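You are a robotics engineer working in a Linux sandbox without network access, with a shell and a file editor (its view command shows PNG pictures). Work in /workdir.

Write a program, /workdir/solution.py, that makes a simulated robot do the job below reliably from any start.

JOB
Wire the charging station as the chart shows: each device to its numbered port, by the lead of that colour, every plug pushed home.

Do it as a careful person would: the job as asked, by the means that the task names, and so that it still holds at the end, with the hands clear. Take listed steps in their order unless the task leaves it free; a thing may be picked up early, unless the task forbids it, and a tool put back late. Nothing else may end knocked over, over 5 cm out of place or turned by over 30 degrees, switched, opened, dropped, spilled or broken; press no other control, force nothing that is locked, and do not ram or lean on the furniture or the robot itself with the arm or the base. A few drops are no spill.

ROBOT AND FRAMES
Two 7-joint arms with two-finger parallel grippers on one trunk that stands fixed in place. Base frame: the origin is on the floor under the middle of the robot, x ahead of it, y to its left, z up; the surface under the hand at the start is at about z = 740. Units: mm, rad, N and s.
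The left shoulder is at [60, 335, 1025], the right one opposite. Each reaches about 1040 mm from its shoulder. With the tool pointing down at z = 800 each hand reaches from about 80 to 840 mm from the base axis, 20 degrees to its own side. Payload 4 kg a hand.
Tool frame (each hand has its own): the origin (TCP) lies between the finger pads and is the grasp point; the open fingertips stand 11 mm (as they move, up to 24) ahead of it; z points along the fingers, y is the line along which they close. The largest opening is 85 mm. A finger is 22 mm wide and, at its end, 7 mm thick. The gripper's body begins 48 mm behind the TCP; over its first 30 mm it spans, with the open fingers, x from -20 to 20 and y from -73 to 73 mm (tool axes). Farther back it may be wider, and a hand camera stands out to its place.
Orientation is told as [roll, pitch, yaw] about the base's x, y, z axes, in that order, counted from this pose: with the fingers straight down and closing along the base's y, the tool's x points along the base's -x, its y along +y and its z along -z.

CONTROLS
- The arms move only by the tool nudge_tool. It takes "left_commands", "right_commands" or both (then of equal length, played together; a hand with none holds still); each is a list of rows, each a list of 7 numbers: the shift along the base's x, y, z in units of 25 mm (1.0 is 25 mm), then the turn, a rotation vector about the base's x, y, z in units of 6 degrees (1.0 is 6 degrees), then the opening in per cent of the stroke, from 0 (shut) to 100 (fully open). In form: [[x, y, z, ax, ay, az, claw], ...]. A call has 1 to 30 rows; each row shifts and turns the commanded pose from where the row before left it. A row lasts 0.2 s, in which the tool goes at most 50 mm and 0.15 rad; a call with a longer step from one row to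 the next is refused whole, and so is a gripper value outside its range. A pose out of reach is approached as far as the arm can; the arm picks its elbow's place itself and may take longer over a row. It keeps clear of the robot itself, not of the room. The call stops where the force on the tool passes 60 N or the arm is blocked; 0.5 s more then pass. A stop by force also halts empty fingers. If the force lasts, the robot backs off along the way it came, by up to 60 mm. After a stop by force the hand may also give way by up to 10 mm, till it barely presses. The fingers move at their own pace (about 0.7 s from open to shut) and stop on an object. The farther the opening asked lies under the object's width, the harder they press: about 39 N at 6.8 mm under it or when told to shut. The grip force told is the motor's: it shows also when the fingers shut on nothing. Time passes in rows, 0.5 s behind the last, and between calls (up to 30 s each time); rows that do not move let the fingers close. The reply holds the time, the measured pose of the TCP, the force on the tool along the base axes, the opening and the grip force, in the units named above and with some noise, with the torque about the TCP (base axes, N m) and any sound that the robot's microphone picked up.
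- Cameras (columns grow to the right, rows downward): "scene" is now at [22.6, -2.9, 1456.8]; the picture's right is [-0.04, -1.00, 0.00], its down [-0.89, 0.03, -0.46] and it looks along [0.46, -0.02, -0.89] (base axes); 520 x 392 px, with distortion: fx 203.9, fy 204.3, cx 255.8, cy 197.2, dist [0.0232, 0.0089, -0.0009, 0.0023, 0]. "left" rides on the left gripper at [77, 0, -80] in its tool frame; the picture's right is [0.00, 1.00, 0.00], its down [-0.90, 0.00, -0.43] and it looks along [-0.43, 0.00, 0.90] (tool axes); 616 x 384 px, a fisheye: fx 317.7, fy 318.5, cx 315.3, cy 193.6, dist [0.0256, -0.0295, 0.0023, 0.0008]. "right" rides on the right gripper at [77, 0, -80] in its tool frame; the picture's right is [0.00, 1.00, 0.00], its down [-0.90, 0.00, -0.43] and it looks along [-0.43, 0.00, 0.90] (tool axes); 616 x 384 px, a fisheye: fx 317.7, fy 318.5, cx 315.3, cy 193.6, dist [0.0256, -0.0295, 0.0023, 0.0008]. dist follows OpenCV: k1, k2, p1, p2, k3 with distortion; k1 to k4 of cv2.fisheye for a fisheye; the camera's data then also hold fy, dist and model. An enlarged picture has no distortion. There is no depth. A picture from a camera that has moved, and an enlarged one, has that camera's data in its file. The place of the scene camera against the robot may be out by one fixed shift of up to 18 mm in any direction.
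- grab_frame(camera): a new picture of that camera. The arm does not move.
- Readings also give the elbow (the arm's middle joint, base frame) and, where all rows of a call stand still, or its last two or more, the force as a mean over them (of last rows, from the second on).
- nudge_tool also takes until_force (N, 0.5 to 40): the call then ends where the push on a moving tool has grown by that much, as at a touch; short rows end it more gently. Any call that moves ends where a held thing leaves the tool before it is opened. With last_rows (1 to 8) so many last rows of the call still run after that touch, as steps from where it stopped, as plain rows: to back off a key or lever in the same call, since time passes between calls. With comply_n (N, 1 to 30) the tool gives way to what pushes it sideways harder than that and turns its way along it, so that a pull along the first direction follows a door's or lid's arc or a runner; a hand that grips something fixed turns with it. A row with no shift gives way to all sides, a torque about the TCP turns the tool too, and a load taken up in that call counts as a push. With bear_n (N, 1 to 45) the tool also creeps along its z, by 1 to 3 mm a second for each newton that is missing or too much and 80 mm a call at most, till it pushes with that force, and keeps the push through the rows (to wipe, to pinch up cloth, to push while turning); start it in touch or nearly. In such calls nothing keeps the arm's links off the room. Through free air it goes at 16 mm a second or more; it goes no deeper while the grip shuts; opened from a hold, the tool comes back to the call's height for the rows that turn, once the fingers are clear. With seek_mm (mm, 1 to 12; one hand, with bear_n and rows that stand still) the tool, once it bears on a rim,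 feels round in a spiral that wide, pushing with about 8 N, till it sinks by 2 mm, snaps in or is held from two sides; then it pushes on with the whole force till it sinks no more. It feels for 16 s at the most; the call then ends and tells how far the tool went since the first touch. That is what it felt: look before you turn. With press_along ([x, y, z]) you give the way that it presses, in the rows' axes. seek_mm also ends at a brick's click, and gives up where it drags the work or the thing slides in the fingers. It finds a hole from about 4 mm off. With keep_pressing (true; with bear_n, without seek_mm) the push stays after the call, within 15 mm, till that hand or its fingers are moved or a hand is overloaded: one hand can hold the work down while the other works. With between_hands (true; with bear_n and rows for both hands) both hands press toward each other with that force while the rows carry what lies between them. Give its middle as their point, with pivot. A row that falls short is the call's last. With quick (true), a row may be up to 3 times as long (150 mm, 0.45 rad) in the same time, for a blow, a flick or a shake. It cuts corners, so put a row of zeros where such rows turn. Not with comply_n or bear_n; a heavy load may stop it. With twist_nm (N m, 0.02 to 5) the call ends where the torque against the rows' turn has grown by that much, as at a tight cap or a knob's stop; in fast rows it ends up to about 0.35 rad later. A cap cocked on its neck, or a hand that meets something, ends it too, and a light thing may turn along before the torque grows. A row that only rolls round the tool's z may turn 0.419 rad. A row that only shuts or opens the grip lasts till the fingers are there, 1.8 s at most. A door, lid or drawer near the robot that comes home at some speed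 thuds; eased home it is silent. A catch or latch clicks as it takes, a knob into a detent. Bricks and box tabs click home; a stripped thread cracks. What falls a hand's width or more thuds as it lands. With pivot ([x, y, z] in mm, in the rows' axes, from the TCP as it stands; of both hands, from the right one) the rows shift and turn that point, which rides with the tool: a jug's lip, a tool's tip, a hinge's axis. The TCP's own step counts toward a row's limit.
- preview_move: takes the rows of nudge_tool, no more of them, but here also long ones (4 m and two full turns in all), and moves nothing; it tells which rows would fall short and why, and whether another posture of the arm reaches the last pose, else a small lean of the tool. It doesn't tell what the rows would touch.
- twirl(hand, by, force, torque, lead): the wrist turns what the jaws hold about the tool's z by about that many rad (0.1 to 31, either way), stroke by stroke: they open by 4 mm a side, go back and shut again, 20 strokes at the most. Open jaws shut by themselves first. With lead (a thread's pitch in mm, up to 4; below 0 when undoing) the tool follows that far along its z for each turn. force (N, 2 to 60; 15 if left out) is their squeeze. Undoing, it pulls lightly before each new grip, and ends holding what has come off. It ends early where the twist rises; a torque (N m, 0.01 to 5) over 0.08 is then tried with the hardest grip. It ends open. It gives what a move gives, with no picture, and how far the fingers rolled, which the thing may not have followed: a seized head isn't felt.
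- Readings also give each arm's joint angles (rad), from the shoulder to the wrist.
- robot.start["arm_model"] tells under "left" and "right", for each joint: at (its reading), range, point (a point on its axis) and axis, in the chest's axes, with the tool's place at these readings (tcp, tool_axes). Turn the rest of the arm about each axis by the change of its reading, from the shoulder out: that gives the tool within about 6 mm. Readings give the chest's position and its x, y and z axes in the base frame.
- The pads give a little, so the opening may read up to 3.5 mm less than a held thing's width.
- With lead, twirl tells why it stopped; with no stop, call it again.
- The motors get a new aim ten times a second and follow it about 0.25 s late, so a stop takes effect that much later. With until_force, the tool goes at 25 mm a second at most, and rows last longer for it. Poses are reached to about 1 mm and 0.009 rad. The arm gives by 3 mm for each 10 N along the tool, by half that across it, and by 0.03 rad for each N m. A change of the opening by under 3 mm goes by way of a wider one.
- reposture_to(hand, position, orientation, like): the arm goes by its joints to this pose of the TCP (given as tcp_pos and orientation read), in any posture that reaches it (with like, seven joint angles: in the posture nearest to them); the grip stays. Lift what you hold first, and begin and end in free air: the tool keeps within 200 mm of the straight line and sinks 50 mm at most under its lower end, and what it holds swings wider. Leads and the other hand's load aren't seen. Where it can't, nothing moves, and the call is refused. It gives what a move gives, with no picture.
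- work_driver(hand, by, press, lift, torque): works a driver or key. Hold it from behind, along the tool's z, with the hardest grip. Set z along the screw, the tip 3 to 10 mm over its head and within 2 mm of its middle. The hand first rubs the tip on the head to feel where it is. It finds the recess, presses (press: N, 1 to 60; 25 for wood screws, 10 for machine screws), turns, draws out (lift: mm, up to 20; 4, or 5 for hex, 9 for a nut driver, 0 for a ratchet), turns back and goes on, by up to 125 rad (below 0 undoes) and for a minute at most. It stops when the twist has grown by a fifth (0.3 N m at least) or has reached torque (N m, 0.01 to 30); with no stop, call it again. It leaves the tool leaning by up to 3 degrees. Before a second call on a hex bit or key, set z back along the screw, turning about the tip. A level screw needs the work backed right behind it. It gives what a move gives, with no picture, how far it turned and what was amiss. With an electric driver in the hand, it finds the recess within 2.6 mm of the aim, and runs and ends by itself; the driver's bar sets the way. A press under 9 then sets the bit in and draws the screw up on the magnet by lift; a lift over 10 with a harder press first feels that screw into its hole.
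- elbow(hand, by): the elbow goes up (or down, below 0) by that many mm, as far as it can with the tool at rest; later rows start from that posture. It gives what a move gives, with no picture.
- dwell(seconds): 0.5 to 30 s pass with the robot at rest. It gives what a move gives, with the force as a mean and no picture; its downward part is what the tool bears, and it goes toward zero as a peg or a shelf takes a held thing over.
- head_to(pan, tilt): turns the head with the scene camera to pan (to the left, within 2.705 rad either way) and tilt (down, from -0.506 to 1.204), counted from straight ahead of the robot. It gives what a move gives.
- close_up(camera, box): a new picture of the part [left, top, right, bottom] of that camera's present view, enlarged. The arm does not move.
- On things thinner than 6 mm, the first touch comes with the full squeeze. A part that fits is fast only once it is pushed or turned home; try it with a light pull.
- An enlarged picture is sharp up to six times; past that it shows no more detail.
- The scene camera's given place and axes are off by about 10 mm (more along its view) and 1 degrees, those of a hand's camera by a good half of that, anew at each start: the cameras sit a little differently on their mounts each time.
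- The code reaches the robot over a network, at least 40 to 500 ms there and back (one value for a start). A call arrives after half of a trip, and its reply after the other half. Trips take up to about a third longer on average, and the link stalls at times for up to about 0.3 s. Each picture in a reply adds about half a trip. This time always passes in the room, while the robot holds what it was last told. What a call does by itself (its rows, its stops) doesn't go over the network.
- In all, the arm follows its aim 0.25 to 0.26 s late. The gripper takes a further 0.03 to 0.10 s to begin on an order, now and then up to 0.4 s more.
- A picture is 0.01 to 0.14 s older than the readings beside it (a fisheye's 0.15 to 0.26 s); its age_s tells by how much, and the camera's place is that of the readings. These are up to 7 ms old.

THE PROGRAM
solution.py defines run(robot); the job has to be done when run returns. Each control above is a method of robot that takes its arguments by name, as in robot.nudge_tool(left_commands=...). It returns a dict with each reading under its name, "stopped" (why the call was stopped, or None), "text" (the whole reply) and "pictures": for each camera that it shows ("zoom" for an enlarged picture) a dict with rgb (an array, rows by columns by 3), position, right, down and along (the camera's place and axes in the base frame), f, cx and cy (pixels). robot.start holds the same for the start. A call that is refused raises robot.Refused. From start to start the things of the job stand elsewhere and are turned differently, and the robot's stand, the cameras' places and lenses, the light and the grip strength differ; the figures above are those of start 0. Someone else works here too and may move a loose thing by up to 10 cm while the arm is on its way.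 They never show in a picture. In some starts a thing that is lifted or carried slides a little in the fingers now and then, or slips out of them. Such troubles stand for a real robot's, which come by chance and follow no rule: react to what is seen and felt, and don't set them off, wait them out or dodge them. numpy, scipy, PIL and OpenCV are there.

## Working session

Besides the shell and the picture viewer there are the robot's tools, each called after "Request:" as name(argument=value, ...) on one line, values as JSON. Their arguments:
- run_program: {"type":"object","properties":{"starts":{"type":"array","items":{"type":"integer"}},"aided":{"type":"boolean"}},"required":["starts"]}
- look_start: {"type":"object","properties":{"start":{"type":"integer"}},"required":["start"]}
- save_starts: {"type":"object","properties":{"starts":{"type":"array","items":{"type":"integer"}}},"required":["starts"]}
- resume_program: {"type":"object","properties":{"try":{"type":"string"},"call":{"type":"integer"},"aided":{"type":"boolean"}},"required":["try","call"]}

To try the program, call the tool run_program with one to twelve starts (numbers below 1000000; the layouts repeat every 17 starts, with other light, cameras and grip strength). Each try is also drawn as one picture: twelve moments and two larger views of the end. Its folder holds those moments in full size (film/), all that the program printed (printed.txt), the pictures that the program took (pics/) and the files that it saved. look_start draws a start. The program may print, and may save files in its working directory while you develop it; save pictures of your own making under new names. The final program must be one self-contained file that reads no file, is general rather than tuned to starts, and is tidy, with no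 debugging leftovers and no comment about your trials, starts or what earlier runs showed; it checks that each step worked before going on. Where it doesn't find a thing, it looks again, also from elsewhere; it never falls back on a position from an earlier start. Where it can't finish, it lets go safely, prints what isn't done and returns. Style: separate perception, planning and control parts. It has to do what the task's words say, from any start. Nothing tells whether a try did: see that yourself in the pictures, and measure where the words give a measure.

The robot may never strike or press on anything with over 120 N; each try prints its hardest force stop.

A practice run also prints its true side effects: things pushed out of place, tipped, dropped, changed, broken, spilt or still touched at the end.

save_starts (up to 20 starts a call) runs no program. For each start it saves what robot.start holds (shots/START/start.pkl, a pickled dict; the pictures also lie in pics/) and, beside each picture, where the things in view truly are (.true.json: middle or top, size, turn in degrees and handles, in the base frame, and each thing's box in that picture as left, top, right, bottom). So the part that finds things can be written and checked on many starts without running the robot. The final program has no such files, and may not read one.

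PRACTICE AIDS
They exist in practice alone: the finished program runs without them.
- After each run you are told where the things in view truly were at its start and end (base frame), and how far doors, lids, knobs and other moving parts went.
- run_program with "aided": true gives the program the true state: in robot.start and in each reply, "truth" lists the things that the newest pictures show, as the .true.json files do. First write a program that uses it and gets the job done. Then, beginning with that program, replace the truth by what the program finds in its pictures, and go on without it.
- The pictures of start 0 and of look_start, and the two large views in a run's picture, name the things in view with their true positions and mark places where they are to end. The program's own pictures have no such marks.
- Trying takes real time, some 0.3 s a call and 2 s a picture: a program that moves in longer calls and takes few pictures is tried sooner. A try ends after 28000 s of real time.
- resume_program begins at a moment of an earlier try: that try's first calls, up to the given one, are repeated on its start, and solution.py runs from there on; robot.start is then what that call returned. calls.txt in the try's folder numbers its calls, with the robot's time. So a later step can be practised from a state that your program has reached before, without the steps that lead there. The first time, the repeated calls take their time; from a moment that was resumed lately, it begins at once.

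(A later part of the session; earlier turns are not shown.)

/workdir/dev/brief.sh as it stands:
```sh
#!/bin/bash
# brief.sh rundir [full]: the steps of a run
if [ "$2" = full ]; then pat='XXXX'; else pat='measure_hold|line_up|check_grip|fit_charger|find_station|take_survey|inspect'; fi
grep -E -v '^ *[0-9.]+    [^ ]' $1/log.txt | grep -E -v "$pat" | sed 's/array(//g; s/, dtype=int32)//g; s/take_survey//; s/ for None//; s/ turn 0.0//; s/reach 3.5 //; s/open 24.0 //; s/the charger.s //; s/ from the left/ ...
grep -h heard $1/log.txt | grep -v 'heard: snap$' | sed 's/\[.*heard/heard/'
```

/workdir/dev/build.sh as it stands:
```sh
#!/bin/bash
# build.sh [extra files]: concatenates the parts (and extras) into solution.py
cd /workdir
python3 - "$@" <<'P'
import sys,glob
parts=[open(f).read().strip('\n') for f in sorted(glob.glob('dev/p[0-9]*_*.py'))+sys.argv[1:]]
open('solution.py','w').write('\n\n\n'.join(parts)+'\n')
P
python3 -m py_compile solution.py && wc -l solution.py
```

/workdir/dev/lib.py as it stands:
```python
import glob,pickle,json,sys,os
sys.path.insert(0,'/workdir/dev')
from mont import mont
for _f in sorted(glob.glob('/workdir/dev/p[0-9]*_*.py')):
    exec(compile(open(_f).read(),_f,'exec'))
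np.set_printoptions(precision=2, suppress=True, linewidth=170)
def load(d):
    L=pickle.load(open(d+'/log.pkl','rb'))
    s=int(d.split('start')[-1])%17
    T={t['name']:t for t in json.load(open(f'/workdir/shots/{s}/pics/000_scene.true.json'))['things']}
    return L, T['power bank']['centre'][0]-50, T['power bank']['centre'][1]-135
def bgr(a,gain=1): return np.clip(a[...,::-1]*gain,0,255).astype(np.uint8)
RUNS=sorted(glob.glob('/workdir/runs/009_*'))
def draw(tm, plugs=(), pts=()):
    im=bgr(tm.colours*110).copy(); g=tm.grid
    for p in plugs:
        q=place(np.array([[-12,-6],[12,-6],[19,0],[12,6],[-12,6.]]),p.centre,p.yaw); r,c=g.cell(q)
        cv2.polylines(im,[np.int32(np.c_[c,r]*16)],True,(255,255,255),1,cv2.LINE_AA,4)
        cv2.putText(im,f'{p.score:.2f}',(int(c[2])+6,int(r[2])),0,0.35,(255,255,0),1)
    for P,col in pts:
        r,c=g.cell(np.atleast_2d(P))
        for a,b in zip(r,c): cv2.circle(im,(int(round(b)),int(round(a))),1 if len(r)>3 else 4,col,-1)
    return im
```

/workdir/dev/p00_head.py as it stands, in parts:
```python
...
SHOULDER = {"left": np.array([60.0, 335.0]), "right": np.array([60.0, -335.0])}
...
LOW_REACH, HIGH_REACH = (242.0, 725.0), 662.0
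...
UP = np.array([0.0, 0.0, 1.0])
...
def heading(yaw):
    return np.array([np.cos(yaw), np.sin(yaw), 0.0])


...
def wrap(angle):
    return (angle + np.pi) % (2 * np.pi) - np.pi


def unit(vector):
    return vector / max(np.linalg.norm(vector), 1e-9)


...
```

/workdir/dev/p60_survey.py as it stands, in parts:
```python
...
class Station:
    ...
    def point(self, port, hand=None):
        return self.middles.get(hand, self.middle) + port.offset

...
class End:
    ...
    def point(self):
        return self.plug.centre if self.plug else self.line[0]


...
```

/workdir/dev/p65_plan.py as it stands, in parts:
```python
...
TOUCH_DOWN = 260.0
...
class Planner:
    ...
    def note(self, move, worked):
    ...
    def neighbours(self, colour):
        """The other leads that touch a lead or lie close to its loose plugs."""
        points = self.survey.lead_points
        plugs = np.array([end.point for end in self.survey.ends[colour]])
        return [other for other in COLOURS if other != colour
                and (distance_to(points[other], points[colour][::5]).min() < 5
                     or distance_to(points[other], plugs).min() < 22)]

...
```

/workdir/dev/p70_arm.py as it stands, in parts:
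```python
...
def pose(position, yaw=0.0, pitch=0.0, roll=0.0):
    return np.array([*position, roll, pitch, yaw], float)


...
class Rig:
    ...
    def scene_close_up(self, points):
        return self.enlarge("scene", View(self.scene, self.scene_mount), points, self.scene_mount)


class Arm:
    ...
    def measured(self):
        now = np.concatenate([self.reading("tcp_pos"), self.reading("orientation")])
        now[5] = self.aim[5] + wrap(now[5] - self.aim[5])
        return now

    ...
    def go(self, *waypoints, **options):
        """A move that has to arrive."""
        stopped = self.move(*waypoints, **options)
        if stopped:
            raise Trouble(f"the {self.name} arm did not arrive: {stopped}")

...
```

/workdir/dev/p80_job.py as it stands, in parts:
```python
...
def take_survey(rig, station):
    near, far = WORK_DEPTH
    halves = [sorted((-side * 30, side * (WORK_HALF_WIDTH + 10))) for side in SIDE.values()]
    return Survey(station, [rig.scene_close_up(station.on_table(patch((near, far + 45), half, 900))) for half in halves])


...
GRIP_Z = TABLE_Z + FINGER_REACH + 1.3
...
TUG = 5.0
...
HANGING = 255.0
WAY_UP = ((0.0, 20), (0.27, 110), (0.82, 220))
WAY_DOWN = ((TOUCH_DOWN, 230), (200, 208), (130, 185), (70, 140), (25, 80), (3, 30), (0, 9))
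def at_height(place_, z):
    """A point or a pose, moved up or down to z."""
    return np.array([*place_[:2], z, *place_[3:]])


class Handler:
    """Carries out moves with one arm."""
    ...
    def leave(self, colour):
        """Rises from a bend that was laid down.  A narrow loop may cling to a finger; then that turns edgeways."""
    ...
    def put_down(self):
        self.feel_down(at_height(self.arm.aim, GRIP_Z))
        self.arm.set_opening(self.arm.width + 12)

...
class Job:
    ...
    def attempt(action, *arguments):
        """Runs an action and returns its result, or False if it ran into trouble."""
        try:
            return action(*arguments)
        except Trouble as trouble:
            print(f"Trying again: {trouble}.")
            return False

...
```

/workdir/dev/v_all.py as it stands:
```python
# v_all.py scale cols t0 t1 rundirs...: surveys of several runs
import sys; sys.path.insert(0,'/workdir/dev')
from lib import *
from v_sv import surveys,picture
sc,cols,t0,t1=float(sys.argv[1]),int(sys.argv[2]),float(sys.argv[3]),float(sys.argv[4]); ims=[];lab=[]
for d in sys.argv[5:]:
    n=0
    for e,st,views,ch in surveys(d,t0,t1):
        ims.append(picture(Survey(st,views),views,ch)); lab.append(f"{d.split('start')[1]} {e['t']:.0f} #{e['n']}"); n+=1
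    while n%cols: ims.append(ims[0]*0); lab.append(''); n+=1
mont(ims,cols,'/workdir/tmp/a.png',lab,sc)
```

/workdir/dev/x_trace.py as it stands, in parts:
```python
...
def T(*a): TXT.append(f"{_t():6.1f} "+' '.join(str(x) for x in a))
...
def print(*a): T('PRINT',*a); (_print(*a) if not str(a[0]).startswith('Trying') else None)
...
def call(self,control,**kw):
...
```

View /workdir/tmp/b.png

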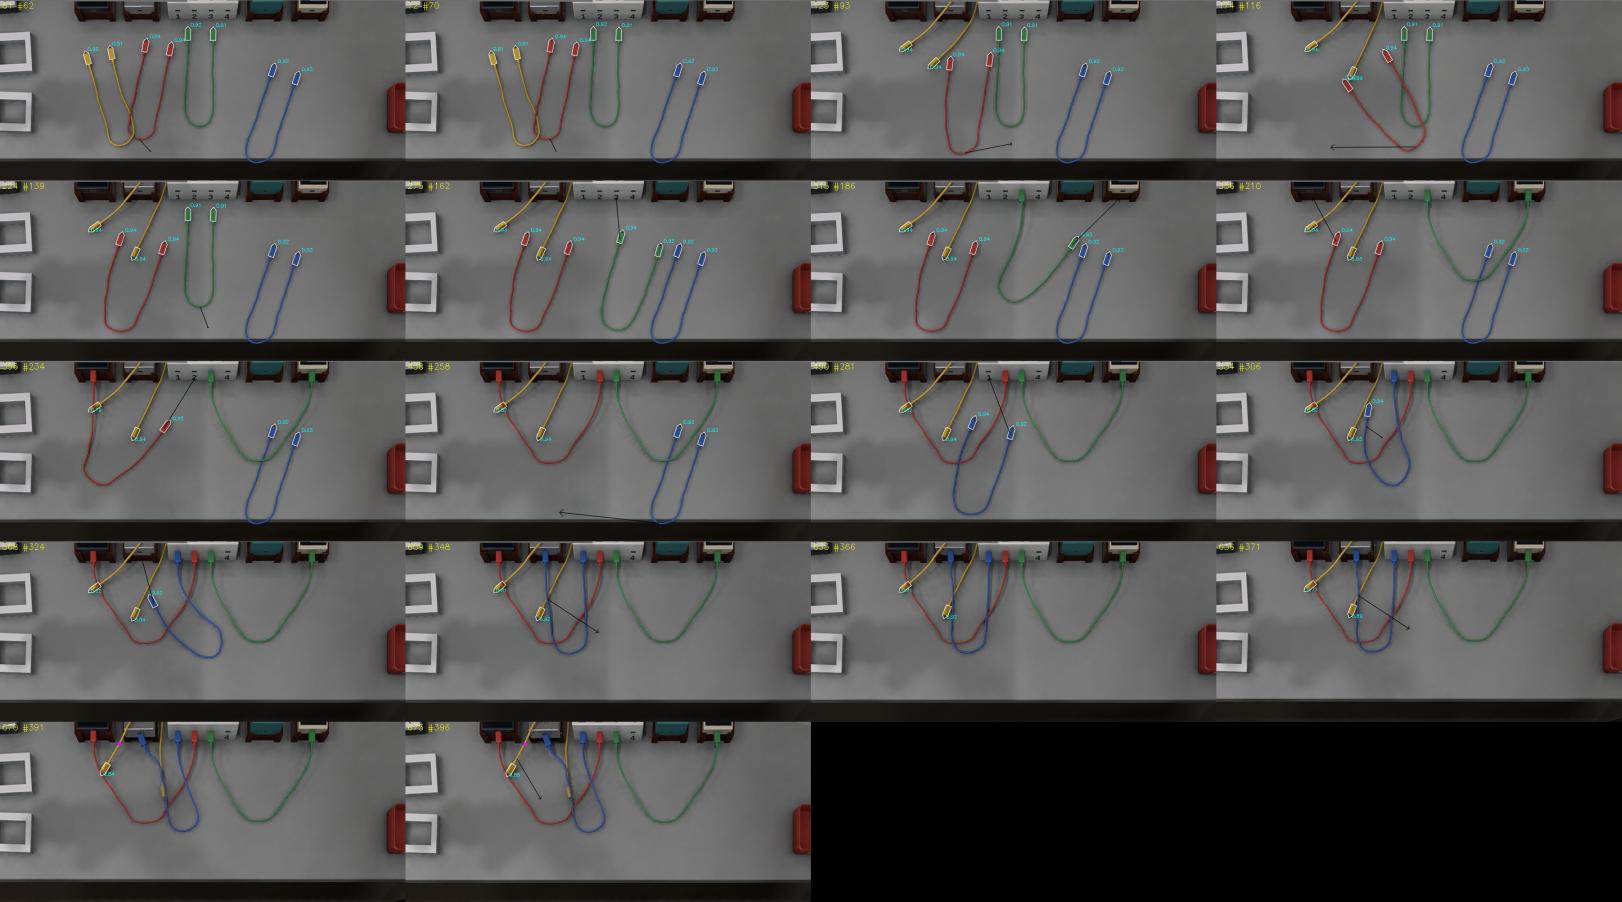

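View /workdir/tmp/a.png

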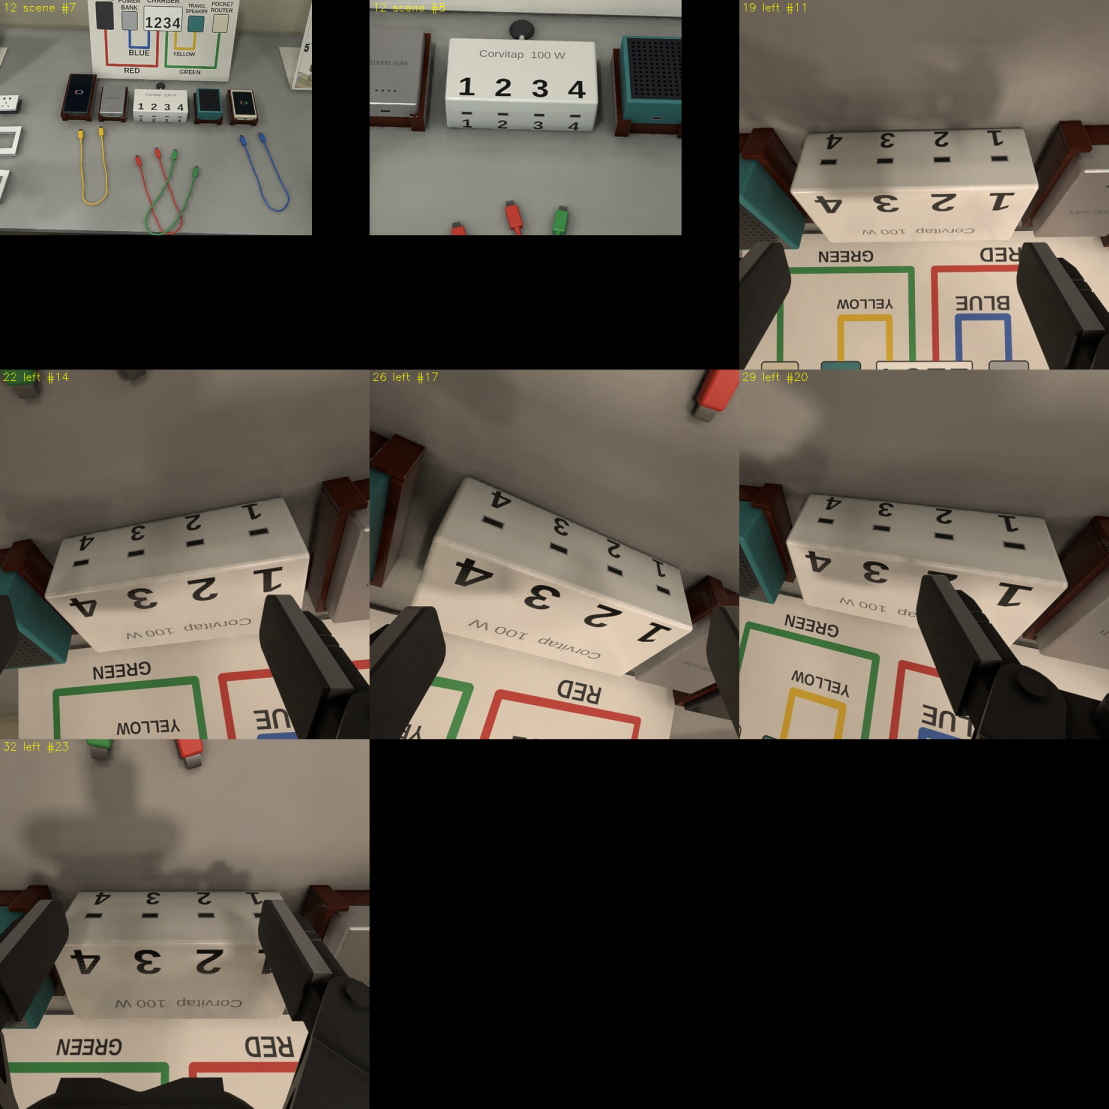

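```bash
cd /workdir; for s in 34 37 38 40 43 44 47 48 49; do echo == $s; dev/brief.sh runs/022_start$s | grep -v depth | sed 's/Trying again: //; s/open 14.0 //' ; done
```

```text
== 34
  75.0 left green [-269  -13] reach 223.0 -> ([-287, -196], 0.45) LIFT turn 3.1
 139.3 right red [-239 -158] reach 235.0 -> ([-287, 196], 0.15) LIFT turn 3.1
 154.1 PRINT the right arm did not arrive: out of reach.
 161.7 right red [-227 -158] reach 247.0 -> ([-287, 196], 0.15) LIFT turn 3.1
 220.1 left green [-290 -179] reach 203.0 -> ([-296, -100], 0.0) LIFT turn 3.1
 290.3 left green [-290 -128] reach 191.0 -> ([-296, -44], -0.15) LIFT turn 3.1
 378.2 right green [-114 -148] -> device 4
 425.4 right green [-87 -68] -> port 3
 472.8 right red [-292  195] reach 223.0 -> ([-296, 260], -0.15) LIFT turn 3.1
 531.2 left red [-99 270] -> device 1
 577.5 left yellow [-249  151] reach 223.0 -> ([-296, -44], 0.0) LIFT
 634.5 right red [-80 148] -> port 2
 687.5 right yellow [-294  -54] reach 207.0 -> ([-238, 36], -0.75) LIFT
 752.5 right yellow [-135 -142] -> device 3
 798.4 right yellow [-46 -68] -> port 4
 845.6 left blue [-261 -144] reach 227.0 -> ([-287, 92], 0.15) LIFT turn 3.1
 904.4 left blue [-100  150] -> device 2
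 951.4 right blue [-57  67] -> port 1
1175.7 PRINT All eight plugs are home.
== 37
  80.0 right red [-67  58] -> port 2
 127.6 left red [-62 115] -> device 1
 179.0 right green [-98  -6] -> port 3
 235.6 right green [-35 -62] -> device 4
 285.0 left blue [-299 -256] reach 231.0 -> ([-287, 68], -0.15) LIFT turn 3.1
 350.8 right blue [-100   10] -> port 1
 397.6 left blue [-63 126] -> device 2
 445.1 right yellow [-253  164] reach 227.0 -> ([-279, -59], -0.3) LIFT
 500.1 right yellow [ -94 -139] -> device 3
 542.6 right yellow [-50 -73] -> port 4
 750.1 PRINT All eight plugs are home.
== 38
  60.0 right green [-52 -49] -> port 3
 102.2 right green [ -79 -100] -> device 4
 148.0 left red [-259  161] reach 227.0 -> ([-287, 12], 0.45) LIFT
 199.0 left red [-135  139] -> device 1
 240.9 left red [-290  130] reach 227.0 -> ([-296, 12], 0.15) LIFT turn 3.1
 293.6 left red [-94   7] -> port 2
 337.2 left red [-194   57] reach 127.0 -> ([-217, -8], 0.94)
 371.7 left yellow [-214   53] reach 227.0 -> ([-222, 44], -0.75) LIFT
 423.2 left red [-136   91] -> device 1
 468.3 left yellow [-224   44] reach 223.0 -> ([-296, -44], -0.0) LIFT turn 3.1
 520.7 right yellow [-102   -2] -> port 4
 563.3 right yellow [ -59 -112] -> device 3
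 604.5 right blue [-260 -147] reach 223.0 -> ([-287, 92], 0.15) LIFT turn 3.1
 656.9 left blue [-105  176] -> device 2
 699.3 left blue [-65  57] -> port 1
 896.6 PRINT All eight plugs are home.
== 40
  73.2 right green [ -53 -159] -> device 4
 119.7 right green [ -66 -105] -> port 3
 171.4 left red [-86  46] -> port 2
 218.6 left red [-84 117] -> device 1
 267.3 left yellow [-242  122] reach 227.0 -> ([-279, -60], -0.3) LIFT
 324.1 right yellow [-110 -162] -> device 3
 368.1 right yellow [-53 -69] -> port 4
 413.5 left blue [-229 -337] reach 223.0 -> ([-279, 60], 0.3) LIFT
 471.4 left blue [-106  149] -> device 2
 515.5 left blue [-66  57] -> port 1
 697.1 PRINT the right arm did not arrive: stopped in row 2 (right hand): the force on the tool changed by as much as was asked; the commanded pose now lies
 731.3 PRINT All eight plugs are home.
== 43
  63.3 left red [-261   10] reach 207.0 -> ([-296, 124], 0.0) LIFT turn 3.1
 117.5 left green [-189  180] reach 227.0 -> ([-279, 20], -0.45) LIFT turn 3.1
 171.4 left red [-292   51] reach 227.0 -> ([-296, 124], 0.0) LIFT
 222.1 left red [-106  169] -> device 1
 263.4 left red [-93  71] -> port 2
 304.7 right green [-89  -4] -> port 3
 346.1 right green [ -94 -116] -> device 4
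 389.0 right blue [-285  -78] reach 247.0 -> ([-287, 92], 0.15) LIFT turn 3.1
 443.9 left blue [-292   96] reach 223.0 -> ([-287, 92], 0.15) LIFT
 497.6 left blue [-101  164] -> device 2
 538.0 left blue [-205  102] reach 139.0 -> ([-192, 171], -1.16)
 572.5 left yellow [-239  275] reach 227.0 -> ([-271, -28], -0.45) LIFT turn 3.1
 624.1 left blue [-202  155] reach 144.0 -> ([-169, 217], -1.46) turn 3.1
 658.0 left blue [-137   91] -> port 1
 663.1 PRINT there is no room for the fingers at the blue lead.
 669.5 left blue [-147  121] reach 35.0 -> ([-122, 101], -0.4) turn 3.1
 705.8 left blue [-92  86] -> port 1
 746.5 right yellow [-276  -34] reach 227.0 -> ([-271, -28], -0.45) LIFT turn 3.1
 795.4 right yellow [-121 -155] -> device 3
 836.6 right yellow [-58 -67] -> port 4
1031.9 PRINT All eight plugs are home.
== 44
  75.9 left yellow [-254  248] reach 243.0 -> ([-271, -204], 0.6) LIFT turn 3.1
 131.4 left yellow [-277 -205] reach 223.0 -> ([-279, -204], 0.6) LIFT
 188.0 left yellow [-282 -207] reach 223.0 -> ([-271, -204], 0.6) LIFT
 242.3 left yellow [-275 -207] reach 223.0 -> ([-247, -236], 0.75) LIFT
 297.9 left yellow [-250 -239] reach 223.0 -> ([-271, -204], 0.6) LIFT
 353.2 left yellow [-274 -207] reach 223.0 -> ([-255, -228], 0.75) LIFT
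 407.9 right red [-102   91] reach 35.0 -> ([-122, 145], 0.4)
 445.2 right red [-252   47] reach 227.0 -> ([-296, 124], -0.0) LIFT turn 3.1
 497.2 right red [-99  80] -> port 2
 540.4 left red [-95 173] -> device 1
 585.1 right green [-248    1] reach 223.0 -> ([-238, -276], 0.75) LIFT
 638.1 right green [-133 -111] -> port 3
 683.9 right green [ -64 -229] -> device 4
 723.4 left blue [-332  -51] reach 223.0 -> ([-287, 92], 0.15) LIFT turn 3.1
 777.4 left blue [-107  169] -> device 2
 820.6 right blue [-60  66] -> port 1
 861.5 right yellow [-198  -27] -> port 4
 906.2 right yellow [ -73 -190] -> device 3
1099.8 PRINT All eight plugs are home.
== 47
  74.5 left green [-256  -44] reach 211.0 -> ([-287, -204], 0.45) LIFT turn 3.1
 130.7 right red [-151 -135] reach 207.0 -> ([-296, 27], -0.0) LIFT
 183.0 left green [-287 -193] reach 223.0 -> ([-271, -235], 0.6) LIFT turn 3.1
 236.3 left green [-271 -241] reach 219.0 -> ([-271, -235], 0.6) LIFT
 290.5 left green [-272 -237] reach 219.0 -> ([-271, -235], 0.6) LIFT
 346.4 right green [ -88 -169] -> device 4
 388.8 right green [-156  -77] -> port 3
 433.9 right red [-293    9] reach 211.0 -> ([-247, 172], -0.6) LIFT
 488.2 right red [-112    8] -> port 2
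 530.2 left red [-46  88] -> device 1
 576.9 left yellow [-264   46] reach 227.0 -> ([-296, -76], 0.15) LIFT turn 3.1
 629.6 left yellow [-290  -95] reach 207.0 -> ([-296, -68], 0.15) LIFT turn 3.1
 684.2 right yellow [-111  -16] -> port 4
 725.0 right yellow [ -68 -120] -> device 3
 763.2 left blue [-244 -185] reach 223.0 -> ([-279, 60], 0.3) LIFT
 815.3 right blue [-79  64] -> port 1
 855.0 left blue [-89 161] -> device 2
1048.5 PRINT All eight plugs are home.
== 48
  76.9 right green [-248 -193] reach 223.0 -> ([-279, -108], 0.3) LIFT turn 3.1
 131.7 right red [-60  45] -> port 2
 178.7 left red [-77 100] -> device 1
 231.6 right green [-283 -102] reach 223.0 -> ([-287, -75], 0.15) LIFT
 286.3 right green [-109    3] -> port 3
 334.5 right green [ -62 -102] -> device 4
 383.9 right yellow [-296  208] reach 227.0 -> ([-296, -76], 0.15) LIFT
 441.8 right yellow [-109   -3] -> port 4
 489.6 right yellow [ -61 -110] -> device 3
 535.1 right blue [-226 -105] reach 195.0 -> ([-263, -3], 0.6) LIFT
 592.2 right blue [-66  67] -> port 1
 638.5 left blue [-66 116] -> device 2
 865.5 PRINT All eight plugs are home.
== 49
  63.5 left red [-78  74] -> port 2
 106.0 left red [-54 128] -> device 1
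 149.0 left green [-93  11] -> port 3
 189.6 right green [-67 -84] -> device 4
 235.9 left blue [-255 -131] reach 223.0 -> ([-295, 148], -0.45) LIFT
 286.5 left blue [-297  147] reach 223.0 -> ([-295, 148], -0.45) LIFT
 333.5 left blue [-145   21] -> port 1
 375.9 left blue [-52 115] -> device 2
 415.4 left yellow [-248  261] reach 227.0 -> ([-279, -59], -0.3) LIFT turn 3.1
 466.1 right yellow [ -97 -145] -> device 3
 506.7 right yellow [-56 -66] -> port 4
 702.2 PRINT All eight plugs are home.
```

```bash
cd /workdir; python3 dev/v_all.py 0.4 5 0 640 runs/022_start34 runs/022_start38 runs/022_start43; cp tmp/a.png tmp/b.png; python3 dev/v_all.py 0.4 5 0 640 runs/022_start44 runs/022_start47 runs/022_start48
```

```text
(no output)
```

View /workdir/tmp/b.png

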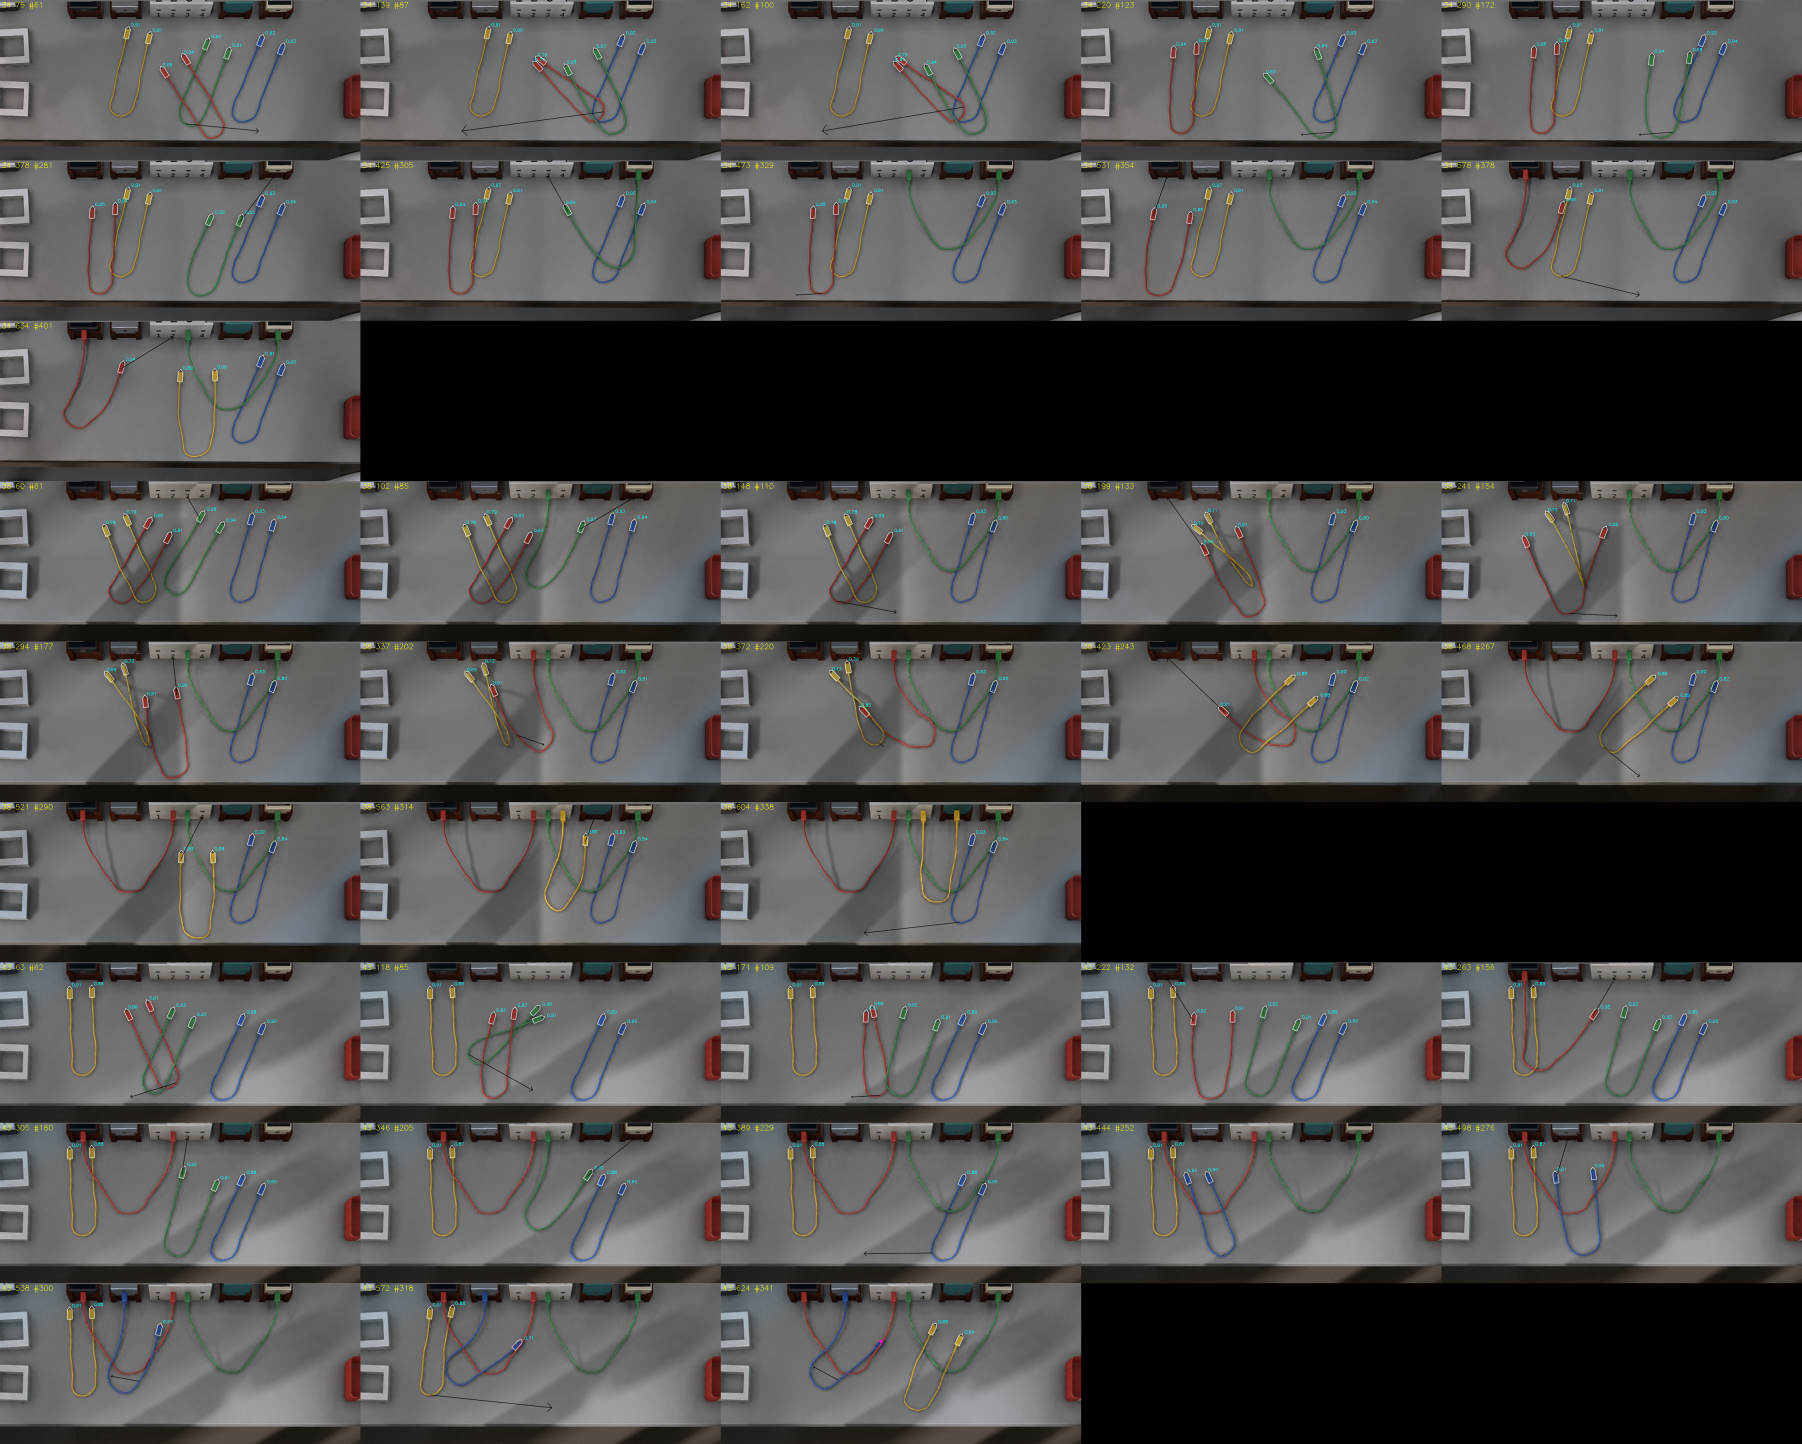

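View /workdir/tmp/a.png

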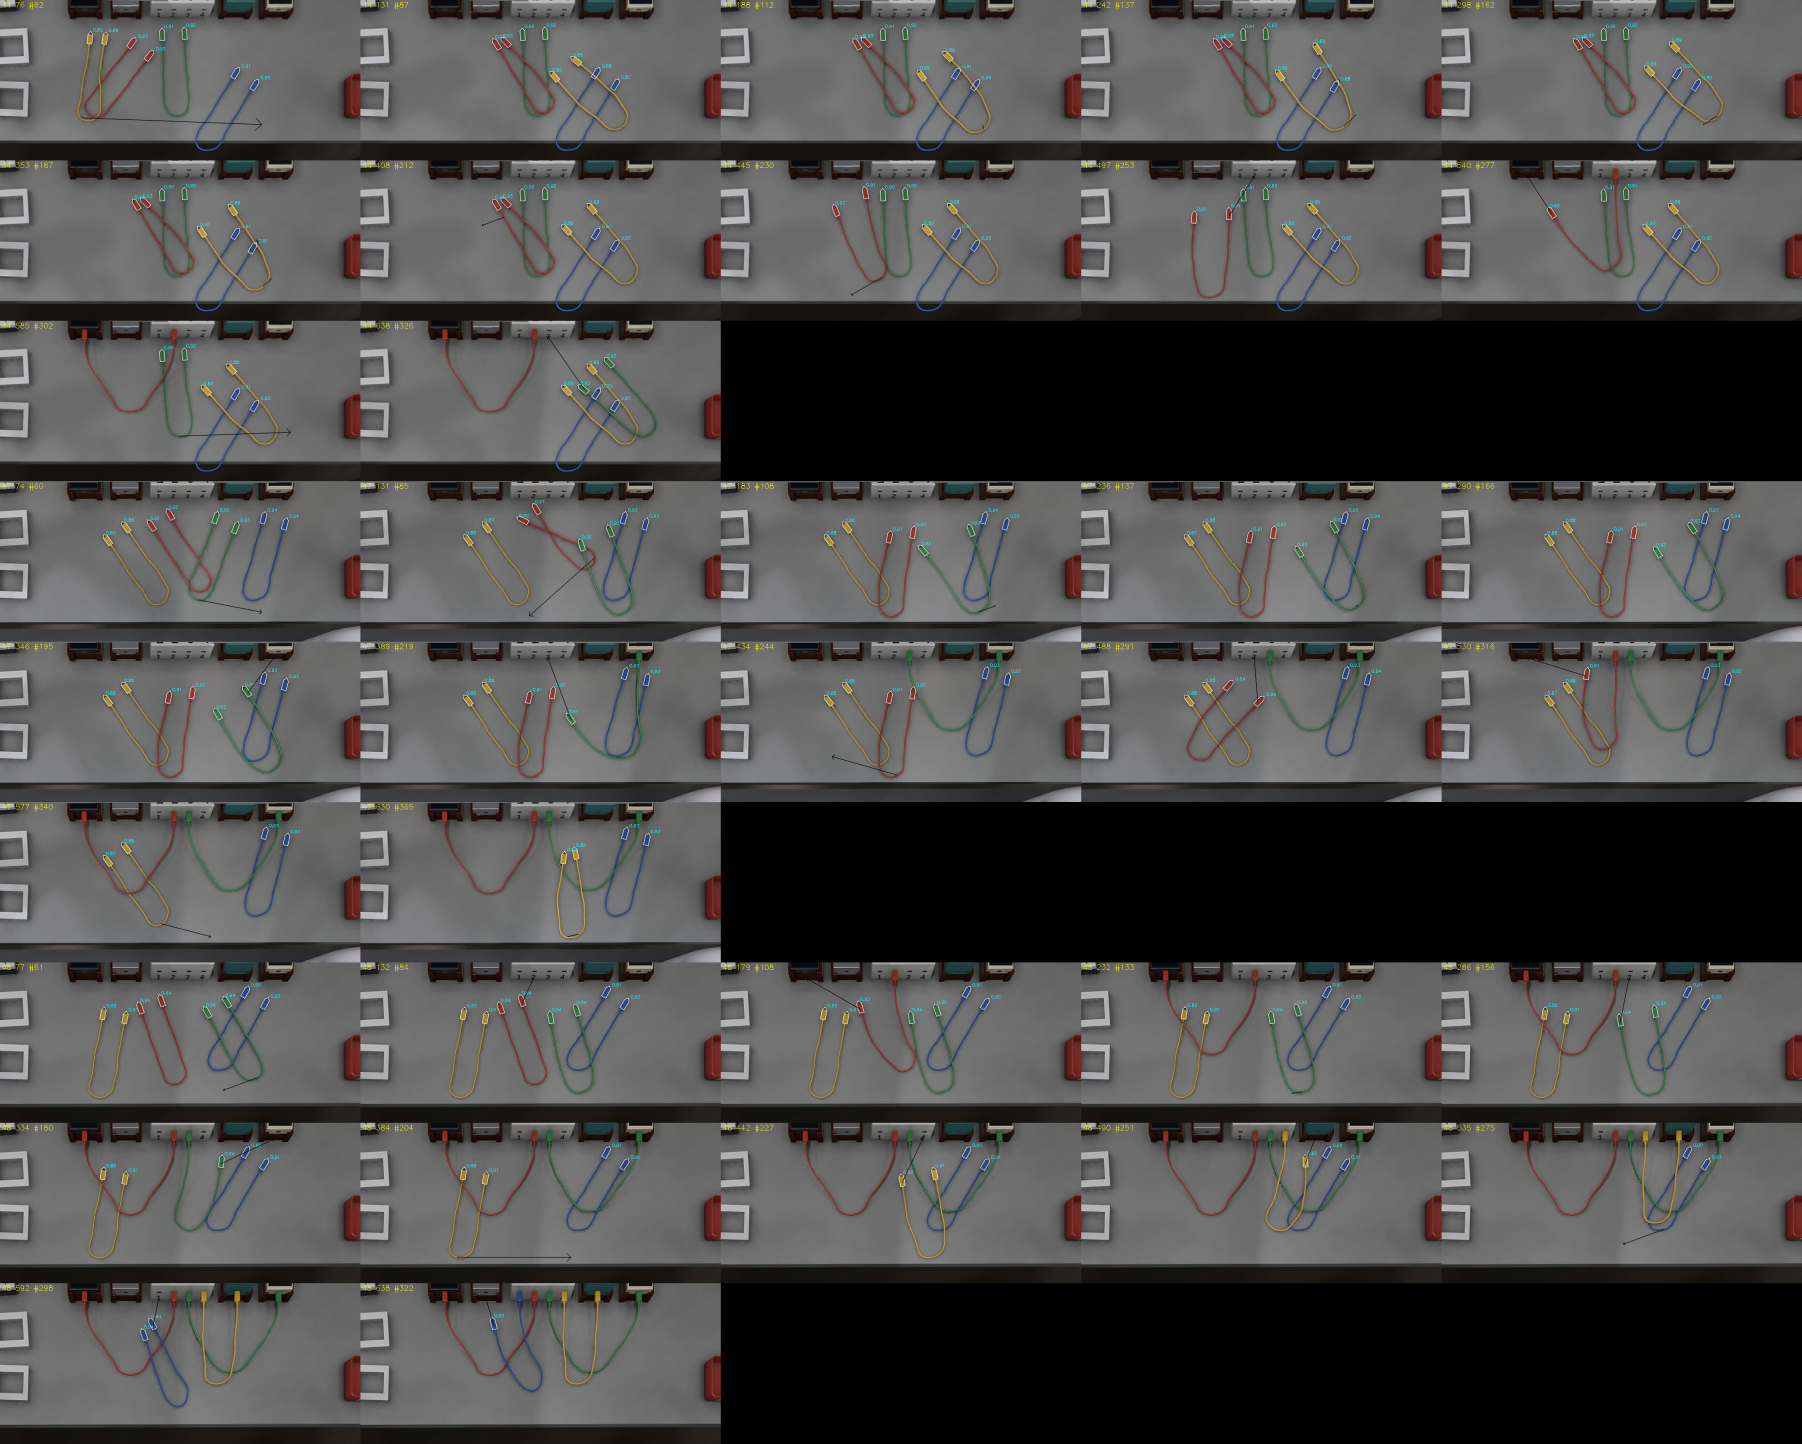

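```bash
cd /workdir; cat > tmp/x_lift.py <<'E'
import re
START=int(re.findall(r'start(\d+)',os.getcwd())[-1]) if 'start' in os.getcwd() else 0
VAR=(START//17)%3
MOST_STEPS=1
def overhead(self,spot,ahead=0.0,z=255):
    shoulder = np.append(SHOULDER[self.arm.name], spot.point[2])
    away = spot.point + ahead * heading(spot.yaw) - shoulder
    return shoulder + unit(away) * min(np.linalg.norm(away), HIGH_REACH - 20-(z-255)*0.6)
def flight(self, point, yaw, bend, spot):
    turn, off_middle = wrap(spot.yaw - bend.yaw), (point - bend.point) * [1, 1, 0]
    goal = spot.point + Rotation.from_rotvec(turn * UP).apply(off_middle)
    top=HANGING + np.linalg.norm(off_middle); hi=top+(85 if VAR==1 else 0)
    shift = overhead(self,bend,-60 if VAR==2 else 0,hi) - point
    up = [(point + share * shift, rise) for share, rise in (*WAY_UP, (1.0, hi))]
    down = [(overhead(self,spot), top)]
    down += [(goal + ahead * heading(spot.yaw), rise) for ahead, rise in ((TOUCH_DOWN, top), *WAY_DOWN)]
    return [[pose(at_height(at, GRIP_Z + rise), course) for at, rise in way] for way, course in ((up, yaw), (down, yaw + turn))]
Handler.flight=flight
def lift_over(self, grip, bend, spot):
    arm=self.arm
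    def snap():
        p=arm.measured[:3]
        self.rig.scene_close_up([[p[0]+x,p[1]+y,z] for x in (-60,300) for y in (-200,200) for z in (740,p[2])])
        self.rig.call('close_up',camera=arm.name,box=[116,0,500,384])
    up, down = self.flight(grip.point, self.arm.aim[5], bend, spot)
    self.arm.go(*up[:2], step=20, until_force=TUG); snap()
    self.arm.go(*up[2:], step=20, until_force=TUG); snap()
    self.arm.go(down[0], step=25, settle=4); snap()
    self.arm.go(down[1], step=25, settle=4)
    self.arm.go(*down[2:], step=18)
    self.put_down()
    self.leave(grip.end.colour)
Handler.lift_over=lift_over
def work(self):
    T('VAR',VAR,os.getcwd())
    self.planner.effort=lambda c,e=self.planner.effort,p=self.planner: e(c)-1000*bool(p.neighbours(c))
    for k in range(3):
        survey=take_survey(self.rig,self.station)
        choice=self.attempt(self.choose,survey)
        if not choice or not choice[1].bend: break
        handler, move, spot, turn = choice
        ok=self.attempt(handler.carry_out, move, spot, turn, self.planner)
        self.planner.note(move,ok); self.attempt(handler.withdraw)
        if ok: break
    take_survey(self.rig,self.station)
Job.work=work
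E
cat dev/p20_ports.py; dev/build.sh dev/x_trace.py tmp/x_lift.py; python3 -c "print([(l+17*k,l,k%3) for l in (5,12,4,10) for k in (3,4,5)])"
```

```text
# ----------------------------------------------------------------------------
# Perception: ports and the hand cameras' mounts
# ----------------------------------------------------------------------------

FACE_PER_MM = 5.0


def find_slots(view, middle, yaw, size, most):
    """Dark slots in a brighter frame on the upright face through `middle`, best
    first, as (point on the face, contrast)."""
    grid = Grid(middle, -UP, -across(yaw), size, FACE_PER_MM)
    colours, inside = view.sample(grid.points())
    light = log_brightness(colours)
    width, height = (s * FACE_PER_MM for s in PORT_SIZE)

    def mean(columns, rows):
        return cv2.blur(light, (int(columns) | 1, int(rows) | 1))

    def either_side(image, step, axis):
        return np.roll(image, int(step), axis), np.roll(image, -int(step), axis)

    third = mean(width / 4, height / 2)
    slot = np.max([third, *either_side(third, width / 4, 1)], axis=0)
    above = ndimage.maximum_filter(mean(width * 0.7, 3), (5, 1))
    beside = ndimage.maximum_filter(mean(3, height / 2), (1, 7))
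    frame = np.min([*either_side(above, height / 2 + 3, 0), *either_side(beside, width / 2 + 3, 1)], axis=0)
    usable = ndimage.minimum_filter(inside, (int(height) + 14, int(width) + 14), mode="constant")
    score = cv2.GaussianBlur(frame - slot, (0, 0), 1.5) * usable
    slope_down, slope_right = np.gradient(cv2.GaussianBlur(colours.mean(axis=-1), (0, 0), 1.0))

    found = []
    for row, column, contrast in peaks(score, (int(height * 2), int(width * 1.5)), 0.12, most):
        for _ in range(2):
            r, c, dr, dc = int(round(row)), int(round(column)), int(height / 4), int(width / 3)
            row = between_edges(slope_down[:, max(c - dc, 0):c + dc + 1].mean(axis=1), row, height, 5)
            column = between_edges(slope_right[max(r - dr, 0):r + dr + 1].mean(axis=0), column, width, 7)
        found.append((grid.point(row, column), float(contrast)))
    return found


def between_edges(slope, middle, width, slack):
    """The middle of a dark band, from the steepest fall and rise near its borders."""
    edges = []
    for sign in (-1, 1):
        first = int(np.clip(round(middle + sign * width / 2) - slack, 1, len(slope) - 2 * slack - 2))
        best = first + int(np.argmax(sign * slope[first:first + 2 * slack + 1]))
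        edges.append(best + vertex(*(sign * slope[best - 1:best + 2])))
    return float(np.mean(edges))


def find_charger_ports(view, middle, yaw, slack):
    """Pixels of the charger's evenly spaced ports, from left to right, or None.
    They are sought within `slack` of `middle`, in depth and sideways."""
    size = (44, CHARGER_PITCH * CHARGER_PORTS + 2 * slack)
    best, best_score = None, 0.0
    for depth in np.arange(-slack, slack + 1, 15):
        slots = find_slots(view, middle + depth * heading(yaw), yaw, size, 10)
        for group in combinations(sorted(slots, key=lambda slot: -slot[0] @ across(yaw)), CHARGER_PORTS):
            points = np.array([point for point, _ in group])
            steps = np.diff(points, axis=0)
            step = steps.mean(axis=0)
            even = np.abs(steps - step).max() < 1.5
            level = abs(step[2]) < 4.0 and abs(np.linalg.norm(step) / CHARGER_PITCH - 1) < 0.12
            score = sum(contrast for _, contrast in group)
            if even and level and score > best_score:
                best, best_score = points, score
    return None if best is None else view.project(best)


def port_row(middle, yaw, pitch):
    places = (CHARGER_PORTS - 1) / 2 - np.arange(CHARGER_PORTS)
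    return middle + pitch * places[:, None] * across(yaw)


def fit_charger(sightings, middle, yaw):
    """Fits the row of ports and the camera's mount to (view, pixels) pairs.
    Returns the row's middle, its yaw, the mount and the worst miss in mm."""
    def misses(x):
        ports = port_row(x[:3], x[3], x[4])
        errors = []
        for view, pixels in sightings:
            view = view.remounted(x[5:])
            mm_per_pixel = np.linalg.norm(x[:3] - view.origin) / view.focal[0]
            errors.append((view.project(ports) - pixels).ravel() * mm_per_pixel)
        return np.concatenate(errors)

    def cost(x):
        priors = [(x[2] - TABLE_Z - PORT_RISE) / 0.1, (x[3] - yaw) / 0.2, (x[4] - CHARGER_PITCH) / 0.1]
        return np.concatenate([misses(x) / 0.1, priors, x[5:8] / 0.02, x[8:] / 8.0])

    start = np.concatenate([middle, [yaw, CHARGER_PITCH], np.zeros(6)])
    x = least_squares(cost, start, x_scale=[1, 1, 1, 0.01, 0.1, 0.01, 0.01, 0.01, 1, 1, 1]).x
    return x[:3], x[3], x[5:], float(np.abs(misses(x)).max())


def triangulate(views, points):
    """The point nearest to the rays from each view through its point, and the worst miss."""
    rejections = [np.eye(3) - np.outer(ray, ray) for ray in (unit(p - v.origin) for v, p in zip(views, points))]
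    point = np.linalg.solve(sum(rejections), sum(m @ v.origin for m, v in zip(rejections, views)))
    return point, max(np.linalg.norm(m @ (point - v.origin)) for m, v in zip(rejections, views))


def fit_mount(view, pixels, points):
    """The small correction of a camera's pose with which known points fall on their pixels."""
    def cost(mount):
        misses = (view.remounted(mount).project(points) - pixels).ravel() / 0.3
        return np.concatenate([misses, mount[:3] / 0.015, mount[3:] / 10.0])

    return least_squares(cost, np.zeros(6), x_scale=[0.01, 0.01, 0.01, 1, 1, 1]).x


def face_colour(view, port, yaw):
    """The colour of a device's face beside its port, against the table's grey."""
    points = port + np.array([[left * across(yaw) + up * UP for left in (-13, -10, 10, 13)] for up in (-2, 0, 2)])
    return np.median(view.sample(points)[0].reshape(-1, 3), axis=0) / table_grey(view.rgb)
1923 solution.py
[(56, 5, 0), (73, 5, 1), (90, 5, 2), (63, 12, 0), (80, 12, 1), (97, 12, 2), (55, 4, 0), (72, 4, 1), (89, 4, 2), (61, 10, 0), (78, 10, 1), (95, 10, 2)]
```

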